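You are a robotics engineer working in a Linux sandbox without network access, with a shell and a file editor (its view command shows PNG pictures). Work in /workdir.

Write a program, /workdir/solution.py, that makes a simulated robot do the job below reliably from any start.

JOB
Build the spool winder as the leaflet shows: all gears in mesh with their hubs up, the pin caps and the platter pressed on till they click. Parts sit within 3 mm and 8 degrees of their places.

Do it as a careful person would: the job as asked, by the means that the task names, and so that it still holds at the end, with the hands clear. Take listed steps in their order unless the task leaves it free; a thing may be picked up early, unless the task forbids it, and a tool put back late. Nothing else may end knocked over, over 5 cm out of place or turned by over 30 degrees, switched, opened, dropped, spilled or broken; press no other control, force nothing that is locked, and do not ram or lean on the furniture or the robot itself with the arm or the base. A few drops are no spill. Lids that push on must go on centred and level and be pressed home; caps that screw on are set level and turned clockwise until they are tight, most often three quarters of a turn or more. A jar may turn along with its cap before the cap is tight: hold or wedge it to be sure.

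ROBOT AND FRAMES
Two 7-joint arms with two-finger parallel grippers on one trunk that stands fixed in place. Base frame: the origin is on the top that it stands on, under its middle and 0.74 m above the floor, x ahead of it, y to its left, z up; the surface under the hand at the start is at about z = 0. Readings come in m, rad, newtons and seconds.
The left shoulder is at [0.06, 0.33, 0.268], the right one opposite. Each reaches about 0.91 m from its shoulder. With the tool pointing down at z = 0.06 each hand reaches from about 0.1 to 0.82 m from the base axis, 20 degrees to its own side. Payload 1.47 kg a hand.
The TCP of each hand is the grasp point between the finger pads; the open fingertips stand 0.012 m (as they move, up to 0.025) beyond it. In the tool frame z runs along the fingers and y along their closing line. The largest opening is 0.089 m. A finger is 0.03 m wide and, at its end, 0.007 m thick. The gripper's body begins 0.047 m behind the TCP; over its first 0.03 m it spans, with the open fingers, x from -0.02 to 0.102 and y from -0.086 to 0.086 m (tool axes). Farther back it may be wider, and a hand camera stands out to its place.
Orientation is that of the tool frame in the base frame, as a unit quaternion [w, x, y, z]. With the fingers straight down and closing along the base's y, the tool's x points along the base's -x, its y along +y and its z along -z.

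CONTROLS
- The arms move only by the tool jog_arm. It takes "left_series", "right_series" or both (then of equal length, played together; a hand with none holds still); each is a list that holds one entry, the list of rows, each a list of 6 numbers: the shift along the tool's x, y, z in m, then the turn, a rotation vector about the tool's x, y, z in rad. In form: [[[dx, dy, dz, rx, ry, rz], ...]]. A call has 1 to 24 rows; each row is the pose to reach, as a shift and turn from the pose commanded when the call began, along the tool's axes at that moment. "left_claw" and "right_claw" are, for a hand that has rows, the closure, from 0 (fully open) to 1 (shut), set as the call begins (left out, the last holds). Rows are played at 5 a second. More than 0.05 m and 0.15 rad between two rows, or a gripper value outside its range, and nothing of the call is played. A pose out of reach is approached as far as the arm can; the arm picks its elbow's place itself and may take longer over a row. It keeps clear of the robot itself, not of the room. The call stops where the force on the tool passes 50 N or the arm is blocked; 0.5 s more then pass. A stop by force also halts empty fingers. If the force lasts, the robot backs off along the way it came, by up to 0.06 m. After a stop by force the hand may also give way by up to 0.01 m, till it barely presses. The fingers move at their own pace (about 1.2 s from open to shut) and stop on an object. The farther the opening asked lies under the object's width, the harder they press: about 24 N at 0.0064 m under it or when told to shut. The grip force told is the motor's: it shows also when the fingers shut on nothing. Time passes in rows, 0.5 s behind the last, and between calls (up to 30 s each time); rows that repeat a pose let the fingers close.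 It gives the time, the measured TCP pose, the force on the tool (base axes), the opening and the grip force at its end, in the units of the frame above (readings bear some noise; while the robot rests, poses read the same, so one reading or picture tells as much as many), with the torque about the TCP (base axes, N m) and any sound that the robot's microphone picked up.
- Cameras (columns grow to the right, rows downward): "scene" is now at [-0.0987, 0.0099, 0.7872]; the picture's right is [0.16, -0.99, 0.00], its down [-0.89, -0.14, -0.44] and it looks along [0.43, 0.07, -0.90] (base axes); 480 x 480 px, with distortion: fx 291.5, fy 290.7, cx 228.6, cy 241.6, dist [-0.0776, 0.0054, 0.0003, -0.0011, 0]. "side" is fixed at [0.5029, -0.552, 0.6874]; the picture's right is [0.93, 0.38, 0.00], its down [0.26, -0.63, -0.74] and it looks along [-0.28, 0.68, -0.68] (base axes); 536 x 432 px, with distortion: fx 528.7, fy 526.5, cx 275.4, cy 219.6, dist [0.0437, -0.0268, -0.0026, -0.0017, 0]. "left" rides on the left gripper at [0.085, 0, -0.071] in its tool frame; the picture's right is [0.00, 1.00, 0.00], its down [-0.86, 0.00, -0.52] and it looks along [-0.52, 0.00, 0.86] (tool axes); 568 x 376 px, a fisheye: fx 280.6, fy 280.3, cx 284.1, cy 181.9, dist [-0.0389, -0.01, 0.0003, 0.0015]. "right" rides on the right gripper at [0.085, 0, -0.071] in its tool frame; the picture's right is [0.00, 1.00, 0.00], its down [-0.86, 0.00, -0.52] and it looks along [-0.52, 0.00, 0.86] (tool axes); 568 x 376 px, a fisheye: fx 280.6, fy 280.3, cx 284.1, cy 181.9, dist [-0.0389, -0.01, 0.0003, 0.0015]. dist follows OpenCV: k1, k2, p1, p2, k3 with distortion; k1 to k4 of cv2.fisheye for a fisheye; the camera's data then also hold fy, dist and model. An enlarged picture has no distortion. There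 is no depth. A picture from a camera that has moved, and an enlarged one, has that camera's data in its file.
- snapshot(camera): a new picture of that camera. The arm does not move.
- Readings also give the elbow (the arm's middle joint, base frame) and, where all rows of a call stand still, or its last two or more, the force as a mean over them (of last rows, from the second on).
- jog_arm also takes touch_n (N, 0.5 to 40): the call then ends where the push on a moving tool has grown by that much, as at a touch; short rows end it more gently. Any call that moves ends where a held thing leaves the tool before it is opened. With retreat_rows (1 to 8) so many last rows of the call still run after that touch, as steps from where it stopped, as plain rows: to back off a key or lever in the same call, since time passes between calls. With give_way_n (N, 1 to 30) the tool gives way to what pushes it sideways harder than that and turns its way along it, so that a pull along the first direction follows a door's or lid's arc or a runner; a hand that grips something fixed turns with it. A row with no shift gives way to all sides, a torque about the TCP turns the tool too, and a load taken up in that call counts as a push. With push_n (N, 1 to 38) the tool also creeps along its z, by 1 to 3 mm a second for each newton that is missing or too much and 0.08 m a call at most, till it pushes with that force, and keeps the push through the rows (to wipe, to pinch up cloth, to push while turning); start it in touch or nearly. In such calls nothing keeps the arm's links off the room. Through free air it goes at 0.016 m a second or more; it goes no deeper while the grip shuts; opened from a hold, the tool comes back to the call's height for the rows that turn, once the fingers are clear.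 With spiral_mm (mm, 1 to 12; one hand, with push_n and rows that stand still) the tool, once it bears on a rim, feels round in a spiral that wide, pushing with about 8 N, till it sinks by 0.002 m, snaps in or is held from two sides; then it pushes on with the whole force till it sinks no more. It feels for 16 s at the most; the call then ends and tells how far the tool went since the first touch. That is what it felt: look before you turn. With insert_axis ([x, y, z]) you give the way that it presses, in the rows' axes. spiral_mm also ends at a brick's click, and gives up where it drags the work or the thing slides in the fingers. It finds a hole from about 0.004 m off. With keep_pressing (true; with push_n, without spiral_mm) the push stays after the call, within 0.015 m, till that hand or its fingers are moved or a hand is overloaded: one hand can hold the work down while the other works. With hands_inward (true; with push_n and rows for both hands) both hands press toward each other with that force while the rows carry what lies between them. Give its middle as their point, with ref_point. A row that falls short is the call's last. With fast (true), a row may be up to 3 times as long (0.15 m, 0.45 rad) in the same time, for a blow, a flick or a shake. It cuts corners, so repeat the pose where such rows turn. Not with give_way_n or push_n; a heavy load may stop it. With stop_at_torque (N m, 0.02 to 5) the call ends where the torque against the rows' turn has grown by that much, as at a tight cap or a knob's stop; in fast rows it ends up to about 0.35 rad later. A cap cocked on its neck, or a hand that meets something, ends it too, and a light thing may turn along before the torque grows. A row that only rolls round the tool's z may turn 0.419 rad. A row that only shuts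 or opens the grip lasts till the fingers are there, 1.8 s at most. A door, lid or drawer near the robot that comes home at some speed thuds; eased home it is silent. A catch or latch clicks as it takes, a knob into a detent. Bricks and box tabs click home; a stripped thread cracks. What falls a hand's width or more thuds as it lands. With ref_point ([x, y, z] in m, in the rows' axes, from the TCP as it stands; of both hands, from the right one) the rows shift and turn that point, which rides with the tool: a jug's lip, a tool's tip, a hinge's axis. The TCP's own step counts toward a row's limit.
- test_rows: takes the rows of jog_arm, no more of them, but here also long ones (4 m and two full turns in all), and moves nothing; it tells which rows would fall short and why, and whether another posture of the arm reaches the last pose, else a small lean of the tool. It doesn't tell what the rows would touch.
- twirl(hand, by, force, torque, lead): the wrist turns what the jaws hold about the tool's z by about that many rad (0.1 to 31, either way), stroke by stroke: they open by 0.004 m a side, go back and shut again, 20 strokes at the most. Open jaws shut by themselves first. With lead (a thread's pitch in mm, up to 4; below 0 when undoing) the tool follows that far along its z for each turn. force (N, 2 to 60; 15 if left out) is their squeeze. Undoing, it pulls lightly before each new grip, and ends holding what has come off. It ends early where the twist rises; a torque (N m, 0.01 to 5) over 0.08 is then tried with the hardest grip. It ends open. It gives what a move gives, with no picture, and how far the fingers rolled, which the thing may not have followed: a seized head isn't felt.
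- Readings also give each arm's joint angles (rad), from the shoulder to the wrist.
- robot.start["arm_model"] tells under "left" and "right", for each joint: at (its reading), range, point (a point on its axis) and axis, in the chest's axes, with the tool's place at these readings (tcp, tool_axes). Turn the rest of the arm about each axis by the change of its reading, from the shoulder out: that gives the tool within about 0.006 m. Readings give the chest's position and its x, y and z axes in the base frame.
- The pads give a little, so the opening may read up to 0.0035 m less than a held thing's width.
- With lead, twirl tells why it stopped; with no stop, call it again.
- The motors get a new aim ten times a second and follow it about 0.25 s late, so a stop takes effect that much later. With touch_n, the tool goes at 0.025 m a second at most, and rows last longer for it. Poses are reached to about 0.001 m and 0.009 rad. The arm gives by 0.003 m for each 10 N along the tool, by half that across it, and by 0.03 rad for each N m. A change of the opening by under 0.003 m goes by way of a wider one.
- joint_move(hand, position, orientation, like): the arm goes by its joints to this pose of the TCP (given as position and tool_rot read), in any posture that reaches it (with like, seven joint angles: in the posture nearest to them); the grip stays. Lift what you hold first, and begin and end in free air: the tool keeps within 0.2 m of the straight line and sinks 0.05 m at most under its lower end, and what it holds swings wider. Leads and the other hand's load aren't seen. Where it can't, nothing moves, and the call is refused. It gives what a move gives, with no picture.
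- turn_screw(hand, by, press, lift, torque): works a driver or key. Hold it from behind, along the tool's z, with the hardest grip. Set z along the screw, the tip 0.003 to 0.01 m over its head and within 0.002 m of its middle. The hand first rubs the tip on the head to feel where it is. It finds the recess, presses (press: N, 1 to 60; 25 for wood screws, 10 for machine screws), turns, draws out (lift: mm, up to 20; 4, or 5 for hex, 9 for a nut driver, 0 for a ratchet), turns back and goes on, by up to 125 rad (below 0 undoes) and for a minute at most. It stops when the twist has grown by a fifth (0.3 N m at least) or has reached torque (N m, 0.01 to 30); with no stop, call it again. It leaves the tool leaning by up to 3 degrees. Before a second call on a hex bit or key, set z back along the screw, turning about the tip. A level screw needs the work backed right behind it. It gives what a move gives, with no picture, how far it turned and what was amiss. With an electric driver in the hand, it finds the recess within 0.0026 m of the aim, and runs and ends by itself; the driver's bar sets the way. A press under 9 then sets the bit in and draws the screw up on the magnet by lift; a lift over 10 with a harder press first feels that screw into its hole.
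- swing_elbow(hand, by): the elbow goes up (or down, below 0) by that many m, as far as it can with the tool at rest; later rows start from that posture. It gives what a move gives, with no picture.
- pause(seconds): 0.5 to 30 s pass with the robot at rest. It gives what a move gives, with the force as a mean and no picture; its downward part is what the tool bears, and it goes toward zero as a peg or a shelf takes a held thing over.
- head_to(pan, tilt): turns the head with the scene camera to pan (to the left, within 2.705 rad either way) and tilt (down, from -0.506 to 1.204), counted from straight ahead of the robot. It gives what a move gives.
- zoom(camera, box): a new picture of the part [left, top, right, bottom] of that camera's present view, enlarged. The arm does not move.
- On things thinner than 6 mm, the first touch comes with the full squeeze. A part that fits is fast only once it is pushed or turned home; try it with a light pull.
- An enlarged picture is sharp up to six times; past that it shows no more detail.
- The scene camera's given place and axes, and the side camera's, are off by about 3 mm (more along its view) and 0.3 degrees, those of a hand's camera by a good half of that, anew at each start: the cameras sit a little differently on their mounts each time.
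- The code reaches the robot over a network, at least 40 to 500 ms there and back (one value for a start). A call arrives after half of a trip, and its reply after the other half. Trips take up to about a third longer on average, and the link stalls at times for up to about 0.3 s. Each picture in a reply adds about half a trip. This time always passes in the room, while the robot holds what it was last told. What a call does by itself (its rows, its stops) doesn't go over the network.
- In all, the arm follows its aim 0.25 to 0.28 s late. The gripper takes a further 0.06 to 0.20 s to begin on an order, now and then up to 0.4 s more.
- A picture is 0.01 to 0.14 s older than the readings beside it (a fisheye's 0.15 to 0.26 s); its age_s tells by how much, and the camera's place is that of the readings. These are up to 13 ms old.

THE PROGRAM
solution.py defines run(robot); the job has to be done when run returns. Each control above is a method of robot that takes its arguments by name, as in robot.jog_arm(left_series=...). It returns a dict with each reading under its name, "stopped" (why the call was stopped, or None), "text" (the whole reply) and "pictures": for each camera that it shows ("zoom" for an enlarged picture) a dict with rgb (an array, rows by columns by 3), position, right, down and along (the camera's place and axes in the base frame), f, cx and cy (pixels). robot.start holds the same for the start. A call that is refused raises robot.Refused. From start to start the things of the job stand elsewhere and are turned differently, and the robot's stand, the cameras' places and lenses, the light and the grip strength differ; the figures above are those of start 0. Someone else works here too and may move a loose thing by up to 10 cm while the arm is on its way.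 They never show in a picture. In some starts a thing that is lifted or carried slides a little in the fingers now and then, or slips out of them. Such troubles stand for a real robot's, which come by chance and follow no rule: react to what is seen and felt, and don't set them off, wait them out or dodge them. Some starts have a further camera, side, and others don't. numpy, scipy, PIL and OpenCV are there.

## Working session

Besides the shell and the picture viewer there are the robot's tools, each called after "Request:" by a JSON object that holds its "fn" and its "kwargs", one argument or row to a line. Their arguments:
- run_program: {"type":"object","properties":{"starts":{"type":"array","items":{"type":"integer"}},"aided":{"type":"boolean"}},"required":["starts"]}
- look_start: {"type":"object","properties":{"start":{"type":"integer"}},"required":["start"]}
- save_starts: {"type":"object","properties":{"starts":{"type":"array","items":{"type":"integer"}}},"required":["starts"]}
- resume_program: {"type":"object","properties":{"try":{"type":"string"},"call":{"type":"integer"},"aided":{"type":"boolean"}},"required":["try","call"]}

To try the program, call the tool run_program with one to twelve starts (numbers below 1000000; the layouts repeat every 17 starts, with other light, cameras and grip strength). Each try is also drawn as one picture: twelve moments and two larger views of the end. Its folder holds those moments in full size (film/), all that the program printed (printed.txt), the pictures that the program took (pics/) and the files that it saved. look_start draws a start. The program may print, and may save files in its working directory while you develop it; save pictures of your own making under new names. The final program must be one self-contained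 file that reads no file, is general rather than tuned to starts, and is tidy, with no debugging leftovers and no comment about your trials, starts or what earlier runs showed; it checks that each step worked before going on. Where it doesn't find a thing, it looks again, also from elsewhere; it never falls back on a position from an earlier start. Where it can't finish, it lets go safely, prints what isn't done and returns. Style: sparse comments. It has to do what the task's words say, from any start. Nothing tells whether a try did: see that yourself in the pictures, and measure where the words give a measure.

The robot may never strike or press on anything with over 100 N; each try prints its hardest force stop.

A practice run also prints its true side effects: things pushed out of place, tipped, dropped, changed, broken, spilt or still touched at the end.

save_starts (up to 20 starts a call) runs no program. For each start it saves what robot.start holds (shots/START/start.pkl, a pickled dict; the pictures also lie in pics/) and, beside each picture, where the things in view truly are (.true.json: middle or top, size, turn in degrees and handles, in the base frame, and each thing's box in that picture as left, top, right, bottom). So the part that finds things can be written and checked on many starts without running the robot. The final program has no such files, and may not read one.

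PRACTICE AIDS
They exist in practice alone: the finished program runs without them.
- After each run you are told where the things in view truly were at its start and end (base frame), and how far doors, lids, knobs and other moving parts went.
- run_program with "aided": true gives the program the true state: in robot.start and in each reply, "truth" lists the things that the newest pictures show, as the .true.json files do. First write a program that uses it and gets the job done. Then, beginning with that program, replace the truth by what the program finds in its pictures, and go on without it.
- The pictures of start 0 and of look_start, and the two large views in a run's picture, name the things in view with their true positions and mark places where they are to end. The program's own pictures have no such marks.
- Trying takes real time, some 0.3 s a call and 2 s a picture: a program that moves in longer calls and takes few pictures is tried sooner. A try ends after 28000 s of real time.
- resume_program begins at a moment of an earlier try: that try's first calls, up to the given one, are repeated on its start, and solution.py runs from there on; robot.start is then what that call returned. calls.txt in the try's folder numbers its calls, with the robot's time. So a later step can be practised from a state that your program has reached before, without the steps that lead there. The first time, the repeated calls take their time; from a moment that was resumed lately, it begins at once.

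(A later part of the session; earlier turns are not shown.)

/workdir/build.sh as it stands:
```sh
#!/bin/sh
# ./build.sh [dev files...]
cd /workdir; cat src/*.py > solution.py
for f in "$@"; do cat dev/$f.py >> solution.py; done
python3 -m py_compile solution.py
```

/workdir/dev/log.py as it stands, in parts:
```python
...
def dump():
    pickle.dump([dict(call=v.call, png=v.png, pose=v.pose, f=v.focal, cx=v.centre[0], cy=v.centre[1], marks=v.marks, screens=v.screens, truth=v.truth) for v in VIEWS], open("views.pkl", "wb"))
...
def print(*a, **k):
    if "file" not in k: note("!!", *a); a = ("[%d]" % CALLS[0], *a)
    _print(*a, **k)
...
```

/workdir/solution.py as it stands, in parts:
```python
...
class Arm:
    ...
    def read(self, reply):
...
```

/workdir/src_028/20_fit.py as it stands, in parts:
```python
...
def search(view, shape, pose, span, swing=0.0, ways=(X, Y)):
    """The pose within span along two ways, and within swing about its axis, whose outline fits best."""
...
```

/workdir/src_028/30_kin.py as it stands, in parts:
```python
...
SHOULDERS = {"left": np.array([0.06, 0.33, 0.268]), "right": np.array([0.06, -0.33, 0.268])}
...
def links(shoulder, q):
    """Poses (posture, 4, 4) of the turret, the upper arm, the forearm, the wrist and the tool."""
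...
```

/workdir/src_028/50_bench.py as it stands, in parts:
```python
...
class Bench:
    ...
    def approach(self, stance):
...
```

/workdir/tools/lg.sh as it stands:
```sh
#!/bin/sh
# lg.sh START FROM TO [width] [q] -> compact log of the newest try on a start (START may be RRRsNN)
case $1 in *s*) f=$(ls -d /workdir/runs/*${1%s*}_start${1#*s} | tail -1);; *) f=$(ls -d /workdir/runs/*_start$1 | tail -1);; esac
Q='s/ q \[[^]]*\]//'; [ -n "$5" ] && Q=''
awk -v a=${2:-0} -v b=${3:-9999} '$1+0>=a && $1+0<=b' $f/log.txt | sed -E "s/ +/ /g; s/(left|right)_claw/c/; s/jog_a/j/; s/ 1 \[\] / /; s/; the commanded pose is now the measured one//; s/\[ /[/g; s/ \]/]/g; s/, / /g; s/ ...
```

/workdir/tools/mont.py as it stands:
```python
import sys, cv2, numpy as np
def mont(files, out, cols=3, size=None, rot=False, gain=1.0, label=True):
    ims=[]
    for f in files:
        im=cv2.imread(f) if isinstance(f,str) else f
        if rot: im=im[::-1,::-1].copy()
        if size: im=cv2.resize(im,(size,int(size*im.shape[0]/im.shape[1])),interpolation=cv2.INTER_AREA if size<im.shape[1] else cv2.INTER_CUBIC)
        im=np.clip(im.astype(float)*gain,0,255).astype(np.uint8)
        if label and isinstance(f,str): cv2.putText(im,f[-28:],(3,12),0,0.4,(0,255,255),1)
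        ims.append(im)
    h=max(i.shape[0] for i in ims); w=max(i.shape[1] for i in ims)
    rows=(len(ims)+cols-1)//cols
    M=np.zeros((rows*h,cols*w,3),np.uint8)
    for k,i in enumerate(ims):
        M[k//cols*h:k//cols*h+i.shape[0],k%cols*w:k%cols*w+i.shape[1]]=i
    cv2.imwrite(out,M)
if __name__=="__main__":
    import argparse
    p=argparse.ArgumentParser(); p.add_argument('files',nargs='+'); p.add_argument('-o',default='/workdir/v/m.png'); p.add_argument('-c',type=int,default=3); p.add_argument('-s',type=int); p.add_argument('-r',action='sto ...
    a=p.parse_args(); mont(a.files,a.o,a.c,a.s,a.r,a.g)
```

Request:
{"fn": "run_program", "kwargs": {
  "starts": [143,144,145,146,147,148,149,150,151,152,153,154]
}}

```text
start 143: the program ran to its end; ended at 495 s after 351 calls; force stops 0; side effects: none; picture: runs/030_start143/film.png
truly, at the start (base frame, m): winder base middle [0.209, 0.162, 0.041], turned 172.0 degrees; sun gear middle [0.311, -0.259, 0.01], turned -169.0 degrees; bronze bush middle [0.372, 0.028, 0.01], turned -141.0 degrees; planet gear middle [0.084, -0.01, 0.01], turned -15.0 degrees; bronze bush middle [0.298, -0.208, 0.01], turned -114.0 degrees; planet gear middle [0.311, 0.0, 0.01], turned 81.0 degrees; bronze bush middle [0.388, 0.166, 0.01], turned 119.0 degrees; planet gear middle [0.331, 0.189, 0.01], turned -144.0 degrees; ring gear middle [0.241, 0.37, 0.017], turned 127.0 degrees; pin cap middle [0.332, -0.164, 0.006], turned 99.0 degrees; pin cap middle [0.094, 0.153, 0.006], turned 103.0 degrees; pin cap middle [0.229, 0.021, 0.006], turned -133.0 degrees; spool platter middle [0.398, 0.294, 0.024], turned 90.0 degrees; spool winder leaflet middle [0.592, 0.111, 0.133], turned -90.0 degrees
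truly, at the end (base frame, m): winder base middle [0.209, 0.163, 0.041], turned 172.0 degrees; sun gear middle [0.209, 0.158, 0.064], turned 67.0 degrees; bronze bush middle [0.204, 0.129, 0.064], turned 7.0 degrees; planet gear middle [0.185, 0.177, 0.064], turned -158.0 degrees; bronze bush middle [0.184, 0.176, 0.064], turned -157.0 degrees; planet gear middle [0.205, 0.13, 0.064], turned -159.0 degrees; bronze bush middle [0.236, 0.17, 0.064], turned 94.0 degrees; planet gear middle [0.236, 0.17, 0.064], turned 55.0 degrees; ring gear middle [0.209, 0.159, 0.071], turned -173.0 degrees; pin cap middle [0.236, 0.17, 0.08], turned -102.0 degrees; pin cap middle [0.185, 0.177, 0.08], turned -111.0 degrees; pin cap middle [0.204, 0.129, 0.08], turned 9.0 degrees; spool platter middle [0.209, 0.159, 0.106], turned 172.0 degrees
[133] planet gear: the planet gear is no longer where it was
[351] calls 351 time 495.2 cpu 90 MB 205

start 144: the program ran to its end; ended at 589 s after 456 calls; force stops 0; side effects: none; picture: runs/030_start144/film.png
truly, at the start (base frame, m): winder base middle [0.226, 0.372, 0.041], turned -150.0 degrees; sun gear middle [0.064, 0.144, 0.01], turned 164.0 degrees; bronze bush middle [0.405, 0.082, 0.01], turned 6.0 degrees; planet gear middle [0.365, 0.197, 0.01], turned -80.0 degrees; bronze bush middle [0.358, 0.291, 0.01], turned -25.0 degrees; planet gear middle [0.442, 0.267, 0.01], turned 167.0 degrees; bronze bush middle [0.515, 0.357, 0.01], turned -53.0 degrees; planet gear middle [0.175, 0.083, 0.01], turned 138.0 degrees; ring gear middle [0.232, 0.582, 0.017], turned 21.0 degrees; pin cap middle [0.264, 0.203, 0.006], turned -28.0 degrees; pin cap middle [0.475, 0.175, 0.006], turned 9.0 degrees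; pin cap middle [0.428, 0.157, 0.006], turned 126.0 degrees; spool platter middle [0.435, 0.505, 0.024], turned 107.0 degrees; radio module middle [0.403, -0.082, 0.019], turned -96.0 degrees; spool winder leaflet middle [0.65, 0.381, 0.133], turned -90.0 degrees; relay middle [0.403, -0.139, 0.012], turned -83.0 degrees
truly, at the end (base frame, m): winder base middle [0.226, 0.372, 0.041], turned -149.0 degrees; sun gear middle [0.229, 0.368, 0.064], turned 15.0 degrees; bronze bush middle [0.244, 0.342, 0.064], turned -169.0 degrees; planet gear middle [0.245, 0.342, 0.064], turned 155.0 degrees; bronze bush middle [0.198, 0.367, 0.064], turned 98.0 degrees; planet gear middle [0.243, 0.394, 0.064], turned -27.0 degrees; bronze bush middle [0.243, 0.393, 0.064], turned 83.0 degrees; planet gear middle [0.198, 0.367, 0.064], turned -118.0 degrees; ring gear middle [0.229, 0.368, 0.071], turned 127.0 degrees; pin cap middle [0.199, 0.367, 0.08], turned 47.0 degrees; pin cap middle [0.243, 0.394, 0.08], turned -141.0 degrees; pin cap middle [0.244, 0.342, 0.08], turned 7.0 degrees; spool platter middle [0.229, 0.368, 0.106], turned -90.0 degrees
[397] ring gear: the left arm declines the way
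[456] calls 456 time 588.9 cpu 83 MB 269

start 145: the program ran to its end; ended at 432 s after 308 calls; force stops 0; side effects: none; picture: runs/030_start145/film.png
truly, at the start (base frame, m): winder base middle [0.351, 0.144, 0.041], turned -100.0 degrees; sun gear middle [0.329, 0.286, 0.01], turned 77.0 degrees; bronze bush middle [0.504, 0.136, 0.01], turned 106.0 degrees; planet gear middle [0.347, -0.103, 0.01], turned -34.0 degrees; bronze bush middle [0.311, 0.006, 0.01], turned 67.0 degrees; planet gear middle [0.143, 0.201, 0.01], turned 45.0 degrees; bronze bush middle [0.428, -0.105, 0.01], turned 71.0 degrees; planet gear middle [0.27, -0.135, 0.01], turned 18.0 degrees; ring gear middle [0.21, 0.382, 0.017], turned -68.0 degrees; pin cap middle [0.232, 0.043, 0.006], turned 99.0 degrees; pin cap middle [0.255, -0.043, 0.006], turned -173.0 degrees; pin cap middle [0.169, 0.116, 0.006], turned 84.0 degrees; spool platter middle [0.384, 0.41, 0.024], turned 149.0 degrees; radio module middle [0.403, -0.282, 0.019], turned -96.0 degrees; spool winder leaflet middle [0.646, 0.161, 0.133], turned -91.0 degrees; relay middle [0.403, -0.339, 0.012], turned -83.0 degrees
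truly, at the end (base frame, m): winder base middle [0.351, 0.144, 0.041], turned -100.0 degrees; sun gear middle [0.356, 0.143, 0.064], turned -27.0 degrees; bronze bush middle [0.337, 0.12, 0.064], turned 41.0 degrees; planet gear middle [0.386, 0.138, 0.064], turned -69.0 degrees; bronze bush middle [0.346, 0.171, 0.064], turned 174.0 degrees; planet gear middle [0.347, 0.171, 0.064], turned -8.0 degrees; bronze bush middle [0.386, 0.138, 0.064], turned 29.0 degrees; planet gear middle [0.337, 0.121, 0.064], turned -37.0 degrees; ring gear middle [0.356, 0.143, 0.071], turned -65.0 degrees; pin cap middle [0.337, 0.12, 0.08], turned 74.0 degrees; pin cap middle [0.386, 0.138, 0.08], turned -123.0 degrees; pin cap middle [0.346, 0.171, 0.08], turned 135.0 degrees; spool platter middle [0.356, 0.143, 0.106], turned 81.0 degrees
[308] calls 308 time 431.6 cpu 79 MB 242

start 146: the program ran to its end; ended at 593 s after 347 calls; force stops 0; side effects: none; picture: runs/030_start146/film.png
truly, at the start (base frame, m): winder base middle [0.416, 0.176, 0.041], turned -169.0 degrees; sun gear middle [0.175, 0.247, 0.01], turned -98.0 degrees; bronze bush middle [0.239, -0.076, 0.01], turned 171.0 degrees; planet gear middle [0.284, -0.17, 0.01], turned 39.0 degrees; bronze bush middle [0.116, 0.026, 0.01], turned -168.0 degrees; planet gear middle [0.46, 0.051, 0.01], turned -177.0 degrees; bronze bush middle [0.27, 0.058, 0.01], turned -146.0 degrees; planet gear middle [0.361, -0.025, 0.01], turned 118.0 degrees; ring gear middle [0.193, 0.416, 0.017], turned 29.0 degrees; pin cap middle [0.312, 0.067, 0.006], turned 85.0 degrees; pin cap middle [0.245, 0.102, 0.006], turned -100.0 degrees; pin cap middle [0.169, -0.04, 0.006], turned -112.0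 degrees; spool platter middle [0.363, 0.378, 0.024], turned 99.0 degrees; spool winder leaflet middle [0.652, 0.109, 0.133], turned -90.0 degrees; radio module middle [0.403, -0.282, 0.019], turned -96.0 degrees
truly, at the end (base frame, m): winder base middle [0.416, 0.176, 0.041], turned -169.0 degrees; sun gear middle [0.417, 0.171, 0.064], turned 25.0 degrees; bronze bush middle [0.44, 0.191, 0.064], turned -148.0 degrees; planet gear middle [0.44, 0.191, 0.064], turned 13.0 degrees; bronze bush middle [0.389, 0.181, 0.064], turned 171.0 degrees; planet gear middle [0.389, 0.181, 0.064], turned -136.0 degrees; bronze bush middle [0.423, 0.142, 0.064], turned -45.0 degrees; planet gear middle [0.424, 0.142, 0.064], turned 105.0 degrees; ring gear middle [0.417, 0.172, 0.071], turned 77.0 degrees; pin cap middle [0.44, 0.191, 0.08], turned 96.0 degrees; pin cap middle [0.423, 0.142, 0.08], turned -73.0 degrees; pin cap middle [0.389, 0.181, 0.08], turned -85.0 degrees; spool platter middle [0.417, 0.172, 0.106], turned 71.0 degrees
[43] sun gear: the sun gear is no longer where it was
[347] calls 347 time 592.4 cpu 91 MB 316

start 147: the program ran to its end; ended at 467 s after 298 calls; force stops 0; side effects: none; picture: runs/030_start147/film.png
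truly, at the start (base frame, m): winder base middle [0.314, 0.172, 0.041], turned 89.0 degrees; sun gear middle [0.171, 0.241, 0.01], turned -162.0 degrees; bronze bush middle [0.316, 0.031, 0.01], turned -164.0 degrees; planet gear middle [0.451, 0.185, 0.01], turned -77.0 degrees; bronze bush middle [0.408, 0.128, 0.01], turned -88.0 degrees; planet gear middle [0.452, 0.027, 0.01], turned -140.0 degrees; bronze bush middle [0.112, 0.059, 0.01], turned 177.0 degrees; planet gear middle [0.342, -0.147, 0.01], turned 72.0 degrees; ring gear middle [0.243, 0.399, 0.017], turned 9.0 degrees; pin cap middle [0.409, -0.145, 0.006], turned -97.0 degrees; pin cap middle [0.506, 0.189, 0.006], turned 163.0 degrees; pin cap middle [0.461, 0.136, 0.006], turned -49.0 degrees; spool platter middle [0.402, 0.396, 0.024], turned 96.0 degrees; spool winder leaflet middle [0.641, 0.196, 0.133], turned -93.0 degrees; radio module middle [0.403, -0.282, 0.019], turned -96.0 degrees; relay middle [0.403, -0.339, 0.012], turned -83.0 degrees
truly, at the end (base frame, m): winder base middle [0.314, 0.172, 0.041], turned 89.0 degrees; sun gear middle [0.309, 0.173, 0.064], turned 135.0 degrees; bronze bush middle [0.324, 0.146, 0.064], turned -173.0 degrees; planet gear middle [0.325, 0.198, 0.064], turned 23.0 degrees; bronze bush middle [0.28, 0.173, 0.064], turned 92.0 degrees; planet gear middle [0.323, 0.146, 0.064], turned 113.0 degrees; bronze bush middle [0.325, 0.198, 0.064], turned -168.0 degrees; planet gear middle [0.28, 0.173, 0.064], turned 148.0 degrees; ring gear middle [0.31, 0.172, 0.071], turned -8.0 degrees; pin cap middle [0.324, 0.146, 0.08], turned -6.0 degrees; pin cap middle [0.325, 0.198, 0.08], turned 40.0 degrees; pin cap middle [0.279, 0.173, 0.08], turned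 24.0 degrees; spool platter middle [0.31, 0.172, 0.106], turned 89.0 degrees
[298] calls 298 time 466.5 cpu 81 MB 257

start 148: the program ran to its end; ended at 545 s after 312 calls; force stops 0; side effects: none; picture: runs/030_start148/film.png
truly, at the start (base frame, m): winder base middle [0.202, 0.055, 0.041], turned 104.0 degrees; sun gear middle [0.36, 0.06, 0.01], turned 131.0 degrees; bronze bush middle [0.302, -0.173, 0.01], turned 135.0 degrees; planet gear middle [0.143, -0.121, 0.01], turned 140.0 degrees; bronze bush middle [0.402, -0.083, 0.01], turned 150.0 degrees; planet gear middle [0.394, -0.004, 0.01], turned 14.0 degrees; bronze bush middle [0.317, -0.204, 0.01], turned -32.0 degrees; planet gear middle [0.25, -0.118, 0.01], turned -93.0 degrees; ring gear middle [0.181, 0.218, 0.017], turned -8.0 degrees; pin cap middle [0.257, -0.243, 0.006], turned 41.0 degrees; pin cap middle [0.461, -0.181, 0.006], turned -169.0 degrees; pin cap middle [0.297, -0.069, 0.006], turned -41.0 degrees; spool platter middle [0.371, 0.346, 0.024], turned 123.0 degrees; radio module middle [0.353, -0.332, 0.019], turned -96.0 degrees; spool winder leaflet middle [0.596, 0.075, 0.133], turned -90.0 degrees; relay middle [0.353, -0.389, 0.012], turned -83.0 degrees
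truly, at the end (base frame, m): winder base middle [0.202, 0.055, 0.041], turned 105.0 degrees; sun gear middle [0.198, 0.054, 0.064], turned 90.0 degrees; bronze bush middle [0.206, 0.083, 0.064], turned -92.0 degrees; planet gear middle [0.169, 0.046, 0.064], turned -136.0 degrees; bronze bush middle [0.219, 0.033, 0.064], turned 149.0 degrees; planet gear middle [0.218, 0.033, 0.064], turned -17.0 degrees; bronze bush middle [0.169, 0.046, 0.064], turned -48.0 degrees; planet gear middle [0.206, 0.083, 0.064], turned 41.0 degrees; ring gear middle [0.198, 0.053, 0.071], turned 18.0 degrees; pin cap middle [0.168, 0.046, 0.08], turned 130.0 degrees; pin cap middle [0.219, 0.032, 0.08], turned -110.0 degrees; pin cap middle [0.205, 0.082, 0.08], turned -42.0 degrees; spool platter middle [0.198, 0.053, 0.106], turned 105.0 degrees
[312] calls 312 time 544.4 cpu 80 MB 197

start 149: the program ran to its end; ended at 557 s after 335 calls; force stops 0; side effects: none; picture: runs/030_start149/film.png
truly, at the start (base frame, m): winder base middle [0.286, 0.236, 0.041], turned 46.0 degrees; sun gear middle [0.423, 0.312, 0.01], turned -92.0 degrees; bronze bush middle [0.402, 0.06, 0.01], turned -41.0 degrees; planet gear middle [0.265, -0.03, 0.01], turned -169.0 degrees; bronze bush middle [0.319, 0.109, 0.01], turned 1.0 degrees; planet gear middle [0.033, 0.13, 0.01], turned 143.0 degrees; bronze bush middle [0.512, 0.019, 0.01], turned 3.0 degrees; planet gear middle [0.37, 0.373, 0.01], turned -99.0 degrees; ring gear middle [0.176, 0.449, 0.017], turned 122.0 degrees; pin cap middle [0.363, 0.083, 0.006], turned 126.0 degrees; pin cap middle [0.474, 0.446, 0.006], turned -87.0 degrees; pin cap middle [0.478, 0.188, 0.006], turned -72.0 degrees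; spool platter middle [0.373, 0.516, 0.024], turned 9.0 degrees; radio module middle [0.403, -0.182, 0.019], turned -96.0 degrees; relay middle [0.403, -0.239, 0.012], turned -83.0 degrees; spool winder leaflet middle [0.632, 0.296, 0.133], turned -90.0 degrees
truly, at the end (base frame, m): winder base middle [0.286, 0.237, 0.041], turned 46.0 degrees; sun gear middle [0.283, 0.24, 0.064], turned -144.0 degrees; bronze bush middle [0.311, 0.248, 0.064], turned 6.0 degrees; planet gear middle [0.276, 0.211, 0.064], turned -43.0 degrees; bronze bush middle [0.261, 0.261, 0.064], turned 3.0 degrees; planet gear middle [0.26, 0.26, 0.064], turned 101.0 degrees; bronze bush middle [0.276, 0.211, 0.064], turned -14.0 degrees; planet gear middle [0.311, 0.249, 0.064], turned -104.0 degrees; ring gear middle [0.284, 0.24, 0.071], turned 112.0 degrees; pin cap middle [0.311, 0.248, 0.08], turned -174.0 degrees; pin cap middle [0.261, 0.261, 0.08], turned -25.0 degrees; pin cap middle [0.275, 0.211, 0.08], turned -74.0 degrees; spool platter middle [0.284, 0.24, 0.106], turned -134.0 degrees
[335] calls 335 time 556.8 cpu 83 MB 279

start 150: the program ran to its end; ended at 477 s after 352 calls; force stops 0; side effects: none; picture: runs/030_start150/film.png
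truly, at the start (base frame, m): winder base middle [0.388, 0.145, 0.041], turned 33.0 degrees; sun gear middle [0.098, 0.008, 0.01], turned 115.0 degrees; bronze bush middle [0.253, -0.098, 0.01], turned -126.0 degrees; planet gear middle [0.25, 0.089, 0.01], turned -56.0 degrees; bronze bush middle [0.302, -0.002, 0.01], turned -158.0 degrees; planet gear middle [0.158, 0.081, 0.01], turned 140.0 degrees; bronze bush middle [0.216, -0.094, 0.01], turned -22.0 degrees; planet gear middle [0.193, -0.016, 0.01], turned -136.0 degrees; ring gear middle [0.188, 0.223, 0.017], turned 50.0 degrees; pin cap middle [0.392, -0.077, 0.006], turned -10.0 degrees; pin cap middle [0.444, -0.033, 0.006], turned 7.0 degrees; pin cap middle [0.29, -0.099, 0.006], turned -1.0 degrees; spool platter middle [0.388, 0.423, 0.024], turned 44.0 degrees; spool winder leaflet middle [0.652, 0.173, 0.133], turned -90.0 degrees; radio module middle [0.403, -0.282, 0.019], turned -96.0 degrees
truly, at the end (base frame, m): winder base middle [0.388, 0.145, 0.041], turned 33.0 degrees; sun gear middle [0.385, 0.149, 0.064], turned -162.0 degrees; bronze bush middle [0.369, 0.175, 0.064], turned 177.0 degrees; planet gear middle [0.372, 0.123, 0.064], turned -56.0 degrees; bronze bush middle [0.416, 0.151, 0.064], turned -156.0 degrees; planet gear middle [0.37, 0.174, 0.064], turned 33.0 degrees; bronze bush middle [0.372, 0.123, 0.064], turned 41.0 degrees; planet gear middle [0.416, 0.151, 0.064], turned -28.0 degrees; ring gear middle [0.385, 0.149, 0.071], turned -52.0 degrees; pin cap middle [0.369, 0.174, 0.08], turned 68.0 degrees; pin cap middle [0.372, 0.122, 0.08], turned 27.0 degrees; pin cap middle [0.415, 0.151, 0.08], turned 63.0 degrees; spool platter middle [0.385, 0.149,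 0.106], turned -26.0 degrees
[352] calls 352 time 476.7 cpu 85 MB 255

start 151: the program ran to its end; ended at 562 s after 316 calls; force stops 0; side effects: none; picture: runs/030_start151/film.png
truly, at the start (base frame, m): winder base middle [0.203, 0.172, 0.041], turned -149.0 degrees; sun gear middle [0.309, -0.048, 0.01], turned -27.0 degrees; bronze bush middle [0.514, -0.114, 0.01], turned -14.0 degrees; planet gear middle [0.475, -0.028, 0.01], turned 114.0 degrees; bronze bush middle [0.297, 0.03, 0.01], turned -13.0 degrees; planet gear middle [0.435, 0.066, 0.01], turned -36.0 degrees; bronze bush middle [0.224, -0.022, 0.01], turned 148.0 degrees; planet gear middle [0.352, -0.183, 0.01], turned -3.0 degrees; ring gear middle [0.209, 0.371, 0.017], turned 121.0 degrees; pin cap middle [0.355, 0.099, 0.006], turned 41.0 degrees; pin cap middle [0.231, 0.019, 0.006], turned -138.0 degrees; pin cap middle [0.153, -0.047, 0.006], turned 26.0 degrees; spool platter middle [0.424, 0.368, 0.024], turned 140.0 degrees; radio module middle [0.403, -0.282, 0.019], turned -96.0 degrees; spool winder leaflet middle [0.642, 0.161, 0.133], turned -90.0 degrees; relay middle [0.403, -0.339, 0.012], turned -83.0 degrees
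truly, at the end (base frame, m): winder base middle [0.203, 0.173, 0.041], turned -149.0 degrees; sun gear middle [0.206, 0.168, 0.064], turned -75.0 degrees; bronze bush middle [0.222, 0.143, 0.064], turned -43.0 degrees; planet gear middle [0.222, 0.144, 0.064], turned 64.0 degrees; bronze bush middle [0.176, 0.168, 0.064], turned -132.0 degrees; planet gear middle [0.177, 0.168, 0.064], turned -117.0 degrees; bronze bush middle [0.22, 0.195, 0.064], turned -45.0 degrees; planet gear middle [0.221, 0.195, 0.064], turned 93.0 degrees; ring gear middle [0.207, 0.169, 0.071], turned 77.0 degrees; pin cap middle [0.221, 0.143, 0.08], turned 12.0 degrees; pin cap middle [0.176, 0.168, 0.08], turned -76.0 degrees; pin cap middle [0.22, 0.195, 0.08], turned 57.0 degrees; spool platter middle [0.207, 0.169, 0.106], turned -28.0 degrees
[316] calls 316 time 561.8 cpu 81 MB 233

start 152: the program ran to its end; ended at 560 s after 357 calls; force stops 0; side effects: none; picture: runs/030_start152/film.png
truly, at the start (base frame, m): winder base middle [0.288, 0.14, 0.041], turned 18.0 degrees; sun gear middle [0.466, 0.079, 0.01], turned 102.0 degrees; bronze bush middle [0.422, 0.195, 0.01], turned -122.0 degrees; planet gear middle [0.475, 0.163, 0.01], turned -12.0 degrees; bronze bush middle [0.41, 0.144, 0.01], turned -54.0 degrees; planet gear middle [0.428, -0.18, 0.01], turned 21.0 degrees; bronze bush middle [0.224, -0.169, 0.01], turned 110.0 degrees; planet gear middle [0.127, -0.031, 0.01], turned 74.0 degrees; ring gear middle [0.196, 0.424, 0.017], turned 100.0 degrees; pin cap middle [0.354, 0.284, 0.006], turned -135.0 degrees; pin cap middle [0.333, -0.057, 0.006], turned 124.0 degrees; pin cap middle [0.422, -0.092, 0.006], turned -107.0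 degrees; spool platter middle [0.386, 0.397, 0.024], turned -122.0 degrees; spool winder leaflet middle [0.634, 0.123, 0.133], turned -91.0 degrees
truly, at the end (base frame, m): winder base middle [0.288, 0.14, 0.041], turned 18.0 degrees; sun gear middle [0.286, 0.145, 0.064], turned 152.0 degrees; bronze bush middle [0.266, 0.122, 0.064], turned 134.0 degrees; planet gear middle [0.266, 0.122, 0.064], turned 51.0 degrees; bronze bush middle [0.316, 0.138, 0.064], turned 81.0 degrees; planet gear middle [0.316, 0.139, 0.064], turned 140.0 degrees; bronze bush middle [0.277, 0.174, 0.064], turned 119.0 degrees; planet gear middle [0.277, 0.174, 0.064], turned -161.0 degrees; ring gear middle [0.287, 0.145, 0.071], turned -16.0 degrees; pin cap middle [0.277, 0.174, 0.08], turned -88.0 degrees; pin cap middle [0.267, 0.123, 0.08], turned 37.0 degrees; pin cap middle [0.316, 0.139, 0.08], turned -45.0 degrees; spool platter middle [0.287, 0.145, 0.106], turned -162.0 degrees
[193] planet gear: the planet gear did not go on
[357] calls 357 time 560.1 cpu 93 MB 336

start 153: the program ran to its end; ended at 473 s after 320 calls; force stops 0; side effects: none; picture: runs/030_start153/film.png
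truly, at the start (base frame, m): winder base middle [0.309, 0.028, 0.041], turned 131.0 degrees; sun gear middle [0.227, -0.131, 0.01], turned 107.0 degrees; bronze bush middle [0.146, -0.238, 0.01], turned -35.0 degrees; planet gear middle [0.451, 0.047, 0.01], turned -19.0 degrees; bronze bush middle [0.118, 0.001, 0.01], turned -107.0 degrees; planet gear middle [0.233, -0.227, 0.01], turned 93.0 degrees; bronze bush middle [0.227, 0.208, 0.01], turned 23.0 degrees; planet gear middle [0.365, -0.154, 0.01], turned -165.0 degrees; ring gear middle [0.132, 0.212, 0.017], turned 8.0 degrees; pin cap middle [0.129, -0.043, 0.006], turned -74.0 degrees; pin cap middle [0.181, -0.032, 0.006], turned 52.0 degrees; pin cap middle [0.412, 0.158, 0.006], turned 168.0 degrees; spool platter middle [0.365, 0.301, 0.024], turned -1.0 degrees; spool winder leaflet middle [0.592, 0.111, 0.133], turned -90.0 degrees; radio module middle [0.353, -0.332, 0.019], turned -96.0 degrees; relay middle [0.353, -0.389, 0.012], turned -83.0 degrees
truly, at the end (base frame, m): winder base middle [0.31, 0.028, 0.041], turned 131.0 degrees; sun gear middle [0.306, 0.025, 0.064], turned 26.0 degrees; bronze bush middle [0.3, 0.054, 0.064], turned 109.0 degrees; planet gear middle [0.3, 0.055, 0.064], turned 9.0 degrees; bronze bush middle [0.334, 0.015, 0.064], turned -127.0 degrees; planet gear middle [0.335, 0.015, 0.064], turned 158.0 degrees; bronze bush middle [0.283, 0.005, 0.064], turned 46.0 degrees; planet gear middle [0.284, 0.006, 0.064], turned -50.0 degrees; ring gear middle [0.306, 0.024, 0.071], turned -25.0 degrees; pin cap middle [0.3, 0.054, 0.08], turned -92.0 degrees; pin cap middle [0.334, 0.015, 0.08], turned -42.0 degrees; pin cap middle [0.283, 0.005, 0.08], turned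 151.0 degrees; spool platter middle [0.306, 0.024, 0.106], turned -169.0 degrees
[320] calls 320 time 473.3 cpu 82 MB 164

start 154: the program ran to its end; ended at 622 s after 426 calls; force stops 0; side effects: none; picture: runs/030_start154/film.png
truly, at the start (base frame, m): winder base middle [0.377, 0.386, 0.041], turned 5.0 degrees; sun gear middle [0.414, 0.105, 0.01], turned 70.0 degrees; bronze bush middle [0.392, 0.181, 0.01], turned 150.0 degrees; planet gear middle [0.112, 0.121, 0.01], turned -112.0 degrees; bronze bush middle [0.21, 0.322, 0.01], turned 104.0 degrees; planet gear middle [0.495, 0.34, 0.01], turned 22.0 degrees; bronze bush middle [0.212, 0.354, 0.01], turned 127.0 degrees; planet gear middle [0.456, 0.233, 0.01], turned 5.0 degrees; ring gear middle [0.165, 0.486, 0.017], turned -38.0 degrees; pin cap middle [0.173, 0.212, 0.006], turned -63.0 degrees; pin cap middle [0.31, 0.147, 0.006], turned -5.0 degrees; pin cap middle [0.279, 0.096, 0.006], turned 142.0 degrees; spool platter middle [0.369, 0.588, 0.024], turned -61.0 degrees; radio module middle [0.403, -0.082, 0.019], turned -96.0 degrees; relay middle [0.403, -0.139, 0.012], turned -83.0 degrees; blade fuse middle [0.403, -0.199, 0.014], turned -90.0 degrees
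truly, at the end (base frame, m): winder base middle [0.377, 0.386, 0.041], turned 5.0 degrees; sun gear middle [0.377, 0.391, 0.064], turned 76.0 degrees; bronze bush middle [0.404, 0.378, 0.064], turned -173.0 degrees; planet gear middle [0.353, 0.374, 0.064], turned -48.0 degrees; bronze bush middle [0.374, 0.42, 0.064], turned 169.0 degrees; planet gear middle [0.375, 0.42, 0.064], turned 65.0 degrees; bronze bush middle [0.353, 0.374, 0.064], turned 153.0 degrees; planet gear middle [0.404, 0.378, 0.064], turned 102.0 degrees; ring gear middle [0.378, 0.391, 0.071], turned -169.0 degrees; pin cap middle [0.352, 0.374, 0.08], turned 58.0 degrees; pin cap middle [0.375, 0.421, 0.08], turned -16.0 degrees; pin cap middle [0.404, 0.378, 0.08], turned -173.0 degrees; spool platter middle [0.378, 0.391, 0.106], turned -116.0 degrees
[98] bush: the bush is no longer where it was
[154] bush: the bush slipped out of the fingers
[426] calls 426 time 621.6 cpu 113 MB 309
```

```bash
cd /workdir && cp -r src src_030; grep -l "leant on" runs/030_*/log.txt; for d in runs/030_*; do echo -n "${d#*start}:$(grep -c snap $d/log.txt)/$(grep -c REFUSED $d/log.txt)/$(grep -c "pop\|thud" $d/log.txt) "; done; echo; tools/lg.sh 30s152 168 205 130 | grep -v " joint \|fit [ps]" | awk '!s[$0]++' | cut -c1-130 | head -60
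```

```text
143:4/0/0 144:4/9/0 145:4/0/0 146:4/0/0 147:4/0/0 148:4/0/0 149:4/0/0 150:4/0/0 151:4/0/0 152:4/0/0 153:4/0/0 154:4/0/1 
 168 236 j r 5 [0.34 -0.32 16.] {touch_n: 5} -> [127.6 -30.5 34.7] F [-0.4 0.0 0.2] w 0.0324 0.1 
 169 238 j r 1 [0. 0. 0.] {c: 1.0} -> [127.8 -30.2 34.9] F [1.0 -0.7 0.0] w 0.0204 27.7 
 170 238 grasp (0.1 -1.0 34.9 y-16.7 t179.8) [128.08 -29.17 9.5] 
 171 241 j r 7 [0. 0. -135.08] -> [128.7 -29.5 171.1] F [-0.2 0.3 0.1] w 0.0204 28.0 
 171 241 == approach right load 7.5 (278.0 171.2 88.9 y94.5 t179.8) [1.16 0.3 0. 1.82 -0. 1.01 -0.49]
 173 244 grasp (-0.2 -1.4 34.9 y-15.0 t179.6) [276.78 170.89 144.7] 
 174 244 fit base (284.5 146.4 -0.0 y-72.4 t0.0) q0.70
 174 244 fit base (284.5 146.4 0.0 y-72.4 t0.0) q0.70
 175 248 j r 8 [4.02 -0.94 48.11] -> [277.1 174.7 122.6] F [0.0 -0.2 -0.3] w 0.0204 27.7 
 176 248 grasp (-0.4 -1.4 34.9 y-14.9 t179.5) [275.84 174.49 97.19] 
 177 248 fit base (284.8 145.8 -0.3 y-72.4 t0.0) q0.81
 177 248 fit base (284.7 146.1 0.0 y-72.4 t0.0) q0.81
 178 251 j r 2 [-0.17 0.19 -0.] -> [276.9 174.9 121.5] F [-0.2 -0.1 0.6] w 0.0204 27.4 
 179 254 j r 19 [-0.27 -0.17 36.] {touch_n: 6} -> [276.9 175.6 108.2] F [0.8 -0.4 1.0] w 0.0204 28.4 TOUCH 
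 180 255 j r 12 [-0.87 -0.1 22.29] {touch_n: 6} -> [277. 175.2 108.2] F [0.6 0.2 0.6] w 0.0204 27.6 TOUCH 
 180 255 short 19.3 [0.08 0.31]
 181 257 j r 4 [0.1 0.06 -13.71] -> [276.4 174.9 122.3] F [0.4 0.1 0.5] w 0.0204 28.0 
 182 257 grasp (-0.4 -1.4 34.9 y-14.8 t179.4) [275.14 174.7 96.89] 
 183 257 fit base (284.6 146.1 0.2 y-72.4 t0.0) q0.83
 183 257 fit base (284.6 146.0 0.0 y-72.4 t0.0) q0.83
 184 260 j r 2 [-0.49 -0.26 -0.01] -> [276.4 174.9 122.] F [-0.2 -0.3 -0.1] w 0.0204 28.2 
 185 263 j r 19 [-0.32 -0.23 36.] {touch_n: 6} -> [277. 175.5 108.1] F [-0.6 -0.7 0.5] w 0.0204 27.9 TOUCH 
 186 264 j r 12 [-0.94 -0.37 22.18] {touch_n: 6} -> [277. 175.4 108.1] F [0.4 0.1 0.2] w 0.0204 27.9 TOUCH 
 186 264 short 19.2 [0.24 0.69]
 187 266 j r 4 [0.15 0.08 -13.81] -> [275.5 174.6 122.] F [-0.1 -0.3 0.3] w 0.0204 28.0 
 188 266 grasp (-0.2 -1.3 34.9 y-14.9 t179.4) [274.37 174.62 96.59] 
 189 266 fit base (284.5 146.0 0.0 y-72.3 t0.0) q0.82
 190 269 j r 2 [-0.75 -0.51 -0.01] -> [276.6 173.4 121.8] F [-0.6 -0.9 -0.5] w 0.0204 28.0 
 191 272 j r 18 [-0.29 -0.2 36.] {touch_n: 6} -> [276.4 174.8 108.1] F [0.8 -0.7 -0.2] w 0.0204 27.7 TOUCH 
 192 273 j r 12 [-0.39 -0.06 22.19] {touch_n: 6} -> [276.3 174.9 108.1] F [-0.2 0.1 0.9] w 0.0204 28.3 TOUCH 
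 192 273 short 19.2 [-0.22 0.27]
 193 275 j r 4 [0.13 0.07 -13.81] -> [275.9 174.3 121.6] F [0.2 0.3 -0.3] w 0.0204 28.4 
 193 275 !! planet gear: the planet gear did not go on
 194 276 j r 5 [0. -0. -20.] -> [276.3 173.8 141.3] F [0.2 -0.2 -0.3] w 0.0204 27.8 
 195 277 j r 2 [-0. 0. -30.] -> [276.8 173.2 171.7] F [-0.5 -0.5 0.3] w 0.0204 27.9 
 195 277 == approach right load 8.0 (276.5 174.6 88.9 y95.8 t179.4) [1.17 0.31 -0. 1.82 0. 1. -0.51]
 197 278 grasp (-0.1 -1.3 34.9 y-14.9 t179.5) [275.52 173.57 144.69] 
 198 278 fit base (285.1 145.9 0.1 y-72.3 t0.0) q0.73
 198 278 fit base (285.1 145.9 0.0 y-72.3 t0.0) q0.73
 199 283 j r 8 [-0.03 0.78 48.1] -> [277.2 174.7 121.3] F [0.3 -0.1 0.7] w 0.0204 28.0 
 200 283 grasp (-0.1 -1.5 34.9 y-14.9 t179.6) [275.91 174.75 95.89] 
 201 283 fit base (284.6 146.2 0.1 y-72.3 t0.0) q0.85
 201 283 fit base (284.7 146.1 0.0 y-72.3 t0.0) q0.85
 202 287 j r 3 [0.53 -0.18 0.] -> [277.2 174.5 122.3] F [-0.1 0.3 -1.2] w 0.0204 27.4 
 203 289 j r 19 [-0.23 -0.12 36.] {touch_n: 6} -> [277.2 176.1 108.] F [0.6 0.0 0.6] w 0.0204 28.1 TOUCH 
 204 291 j r 12 [-1.25 -0.74 22.08] {touch_n: 6} -> [277.1 175.7 108.] F [-0.7 0.3 1.7] w 0.0204 28.0 TOUCH 
 204 291 short 19.1 [0.19 0.8]
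 205 292 j r 4 [0.11 0.09 -13.91] -> [276.8 175.1 122.6] F [0.4 0.7 0.5] w 0.0204 27.8 
```

```bash
cd /workdir && python3 - <<'E'
import glob,re,collections
R=collections.defaultdict(list)
for f in sorted(glob.glob('runs/02[89]*/log.txt')+glob.glob('runs/03*/log.txt')):
    cur=None
    for l in open(f):
        if '=====' in l: cur=[f[5:8]+'s'+f.split('start')[1][:-8]]; R[l.split('=====')[1].strip()].append(cur)
        m=re.search(r'short ([-\d.]+)',l)
        if m and cur: cur.append(round(float(m[1])))
for k,v in R.items():
    v=[x for x in v if len(x)>1]
    print(k,len(v),[x for x in v if x[1]>=3])
E
```

```text
sun gear 36 [['028s121', 16, 0], ['028s129', 18, 0], ['030s148', 17, 0], ['030s154', 18, 0]]
bush 108 [['028s124', 7, -2], ['030s145', 24, 1], ['030s153', 28, 0]]
planet gear 108 [['028s122', 20, 20, 0], ['028s123', 20, 0], ['028s124', 19, -1], ['028s124', 19, -1], ['028s128', 19, 0], ['029s131', 20, 19, 0], ['029s132', 20, 20, 20, 0], ['029s135', 20, 0], ['029s135', 20, 0], ['029s138', 20, 0], ['029s139', 19, 0], ['030s147', 19, 0], ['030s147', 19, 0], ['030s152', 19, 19, 19, 19, 8, -1], ['030s154', 19, 0]]
pin cap 108 [['029s136', 4, 0], ['030s145', 6, 0], ['030s152', 4, 1], ['030s154', 4, -1]]
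ring gear 36 [['029s141', 24, 0]]
platter 36 [['028s120', 7], ['028s124', 5, 0, 1], ['030s151', 4]]
```

```bash
cd /workdir && python3 - <<'E'
import glob,re,collections,numpy as np
np.set_printoptions(precision=2,suppress=True,linewidth=200)
R=collections.defaultdict(list)
for f in sorted(glob.glob('runs/02[5-9]*/log.txt')+glob.glob('runs/03*/log.txt')):
    P=[]
    for l in open(f):
        if '=====' in l: name=l.split('=====')[1].strip()
        m=re.search(r'== approach.* y([-\d.]+) t',l)
        if m: yaw=np.radians(float(m[1]))
        if "'touch_n': 6" in l: P.append(np.array(re.search(r'-> \[([^]]*)\]',l)[1].split(),float))
        m=re.search(r'short ([-\d.]+) \[(.*)\]',l)
        if m:
            off=np.array(m[2].split(),float); s=float(m[1])
            if s>14: off=off+(P[0]-P[-1])[:2]
            c,sn=np.cos(yaw),np.sin(yaw)
            R[name,s>14].append([off@(c,sn),off@(sn,-c),*off]); P=[]
for k in sorted(R):
    v=np.array(R[k]); print(k,len(v),v.mean(0),v.std(0))
print(np.array(R['planet gear',True])[:,:2].T)
print(np.array(R['sun gear',True])[:,:2].T)
E
```

```text
('bush', False) 195 [0.06 0.07 0.13 0.04] [0.46 0.29 0.38 0.37]
('bush', True) 3 [ 0.14 -0.    0.09  0.34] [0.48 0.34 0.36 0.34]
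('pin cap', False) 186 [-0.21  0.12  0.1   0.01] [0.41 0.34 0.44 0.37]
('planet gear', False) 184 [0.12 0.03 0.2  0.16] [0.52 0.5  0.47 0.5 ]
('planet gear', True) 48 [ 0.22 -0.01  0.33  0.24] [0.69 0.66 0.55 0.7 ]
('platter', False) 60 [ 0.06 -0.15  0.3  -0.05] [0.5  0.54 0.49 0.48]
('ring gear', False) 59 [ 0.34 -0.15  0.4   0.27] [0.59 0.53 0.53 0.51]
('ring gear', True) 1 [ 0.35 -0.01  0.24  0.26] [0. 0. 0. 0.]
('sun gear', False) 66 [-0.15  0.09  0.05 -0.02] [0.33 0.28 0.37 0.29]
('sun gear', True) 6 [ 0.52 -0.52  0.22  0.78] [0.43 0.51 0.48 0.33]
[[-0.2   0.47  1.19  0.54  0.29 -0.41  0.67  0.08  0.98  0.68  1.58  0.47  0.03  0.65 -0.5   0.7   0.83  0.27 -0.61  0.07  0.07  0.57  0.13  0.26 -0.16 -1.3   1.55 -1.29 -0.43  0.78  0.62  0.82
  -0.43 -0.12 -0.02 -0.41 -0.86 -0.5   1.07 -0.46  0.86  0.43  0.23  0.71  0.77  0.18  1.16 -1.33]
 [-0.17 -0.56 -0.3  -0.19 -0.48 -0.23  0.86 -0.28  0.6  -0.01 -0.28 -0.56  0.2  -0.2  -0.47  0.95  1.56 -0.9   0.02 -0.61  0.44  0.86 -0.48 -0.96 -0.53 -0.72  0.79 -1.07  0.72 -0.41  1.52  0.13
  -0.36 -0.72 -0.17  0.36  1.09  0.8   1.24  0.21 -0.33 -0.92 -0.84  0.04  0.3  -0.11  0.41 -0.49]]
[[ 0.49  1.2   0.11  0.84 -0.1   0.55]
 [-0.53 -0.19  0.15 -0.32 -0.78 -1.47]]
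```

```bash
cd /workdir/tools && python3 - <<'E'
from lib import *
rows=[]
for f in sorted(glob.glob('/workdir/runs/02[5-9]*/log.txt')+glob.glob('/workdir/runs/03*/log.txt')):
    last={}; side='l'; ref=[]
    for l in open(f):
        m=re.search(r'(joint|jog_a) ([lr]) .* q \[([^]]*)\]',l)
        if m:
            side=m[2]; q=np.array(m[3].split(),float); s=np.array([-1,1,-1,1,-1,1,-1]) if side=='l' else 1
            if m[1]=='joint' and side in last: rows.append((f[14:-8],side,last[side],q*s,0))
            for r in ref:
                if side in last: rows.append((f[14:-8],side,last[side],r*s,1))
            ref=[]; last[side]=q*s
        m=re.search(r'joint_move REFUSED.*\[([^]]*)\]',l)
        if m: ref.append(np.array(m[1].split(),float))
pickle.dump(rows,open('/tmp/jm.pkl','wb'))
A=np.array([r[2] for r in rows]); B=np.array([r[3] for r in rows]); R=np.array([r[4] for r in rows])
print(len(R),R.sum())
def sv(q):
    frames = links(SHOULDERS['left'], q)[..., :3, :]
    axes, tcp = frames[[0, 0, 1, 2, 2, 3, 4], ..., [2, 1, 2, 1, 2, 1, 2]], frames[-1, ..., 3]
    J = np.dstack([np.cross(axes, tcp - frames[[0, 0, 0, 2, 3, 3, 4], ..., 3]), axes*.3]).transpose(1, 2, 0)
    return np.linalg.svd(J)[1][:,-1]
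s=sv(B); sm=np.min([sv(A+(B-A)*t) for t in np.linspace(0,1,6)],0)
for nm,x in(('target',s),('path',sm)):
    print(nm,[('%.3f'%a,int(R[(x>=a)&(x<b)].sum()),int(((x>=a)&(x<b)).sum())) for a,b in zip([0,.005,.01,.015,.02,.03,.04,.06,.1],[.005,.01,.015,.02,.03,.04,.06,.1,9])])
for lo in np.arange(-1,.6,.2):
    print('%4.1f'%lo,' '.join('%3d/%-3d'%(R[k].sum(),k.sum()) for a in np.arange(.6,2.6,.2) for k in [(abs(B[:,4])>=a)&(abs(B[:,4])<a+.2)&(B[:,5]>=lo)&(B[:,5]<lo+.2)]))
E
```

```text
5340 90
target [('0.000', 21, 89), ('0.005', 6, 57), ('0.010', 2, 25), ('0.015', 2, 27), ('0.020', 5, 34), ('0.030', 11, 193), ('0.040', 9, 240), ('0.060', 26, 1400), ('0.100', 8, 3275)]
path [('0.000', 32, 195), ('0.005', 17, 115), ('0.010', 8, 53), ('0.015', 8, 42), ('0.020', 8, 44), ('0.030', 14, 214), ('0.040', 0, 278), ('0.060', 3, 1878), ('0.100', 0, 2521)]
-1.0   0/0     0/0     0/0     0/0     0/0     0/0     0/0     0/11    0/13    0/6  
-0.8   0/0     0/0     0/0     0/0     0/0     0/0     0/9     2/9     0/109   0/2  
-0.6   0/0     0/0     0/0     0/0     0/0     0/3    13/130   0/12    0/1     0/0  
-0.4   0/0     0/0     0/0     0/4     0/33    2/17    9/18    2/2     0/1     0/0  
-0.2   0/0     0/0     0/9     0/10   26/116   2/15    0/3     0/1     0/0     0/1  
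-0.0   0/0     0/1     1/124   0/10    0/10    0/0     0/3     0/2     0/2     0/0  
 0.2   0/96    0/11    0/9     0/5     0/3     0/2     0/2     0/2     0/1     0/0  
 0.4   0/29    0/21    0/10    0/2     0/2     0/0     0/0     0/0     0/0     0/0  
```

```bash
cd /workdir && ./build.sh && python3 - <<'E'
import ast,re,collections
s=open('solution.py').read(); t=ast.parse(s); L=s.split('\n')
print(len(L),'lines; >120:',[(i+1,len(l)) for i,l in enumerate(L) if len(l)>120])
names=collections.Counter(re.findall(r'[A-Za-z_]\w*',s))
defs=[n.name for n in ast.walk(t) if isinstance(n,(ast.FunctionDef,ast.ClassDef))]+[x.id for n in t.body if isinstance(n,ast.Assign) for x in ast.walk(n.targets[0]) if isinstance(x,ast.Name)]
print('unused',[d for d in defs if names[d]<2])
F=[n for n in ast.walk(t) if isinstance(n,(ast.FunctionDef,ast.ClassDef))]
print(len(F),'defs',sum(bool(ast.get_docstring(n)) for n in F),'docs', sum('#' in l for l in L),'hash')
for n in F:
    if isinstance(n,ast.FunctionDef):
        st={x.id for x in ast.walk(n) if isinstance(x,ast.Name) and isinstance(x.ctx,ast.Store)}|{a.arg for a in n.args.args}
        ld={x.id for x in ast.walk(n) if isinstance(x,ast.Name) and isinstance(x.ctx,ast.Load)}
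        u=[x for x in st-ld if not x.startswith('_')]
        if u: print(n.name,u)
for i,l in enumerate(L):
    if len(l)>120: print(i+1,l)
E
```

```text
1665 lines; >120: [(341, 124), (357, 122), (481, 128), (575, 126), (1116, 122), (1165, 146), (1168, 122), (1264, 133), (1265, 131), (1533, 122), (1562, 124), (1645, 122)]
unused ['run']
199 defs 83 docs 24 hash
341         edges = shape.edges(pose, origin(self.pose), [s for s in self.screens if not (whole or same_thing(s, shape, pose))])
357     return any(screen[0] is kind and norm(origin(screen[1] - at)) < 1.4 * kind.radius for kind, at in shape.members(pose))
481         fits = sorted(((pose, quality * level.exposure(shape, pose) ** 0.5) for pose, quality in fits), key=lambda fit: -fit[1])
575     centres = [link[:, None, :3, 3] + b[:, :3] @ link[:, :3, :3].swapaxes(1, 2) for link, b in zip(links(shoulder, q), balls)]
1116         """Takes in a part that shows at a point of the table: it may rest there, lean on something or lie on the base."""
1165         pose, quality = locate(view, shape, upright(point), 10 * MM + shape.radius / (3 if shape is RING else 7), min(shape.pitch / 2, np.pi / 4))
1168         view = self.look(camera, apply(pose, shape.middle), max(1.3 * shape.reach, 0.1 * norm(origin(view.pose) - point)))
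1264         for width, height, fitting in ((2 * shape.radius, shape.bulk[0, 1], skew < 0.45), (shape.height, shape.height, skew > 0.97)):
1265             yield width, [downward(apply(part.pose, Z * height / 2), yaw, lean) @ shift([aside * MM, 0, 2 * MM - fingertip(width)])
1533         """Lifts the hands clear. A part that left the pads unfelt may be caught behind them: it is let out on the mat."""
1562         return [self.base.pose @ upright(seat, yaw) for seat in self.free_seats(step) for yaw in self.seat_yaws(step.shape)]
1645             arm.move(shift(origin(pose - seat) * (1, 1, 0)) @ stance.goal, step=5 * MM, opening=stance.opening, touch_n=5)
```

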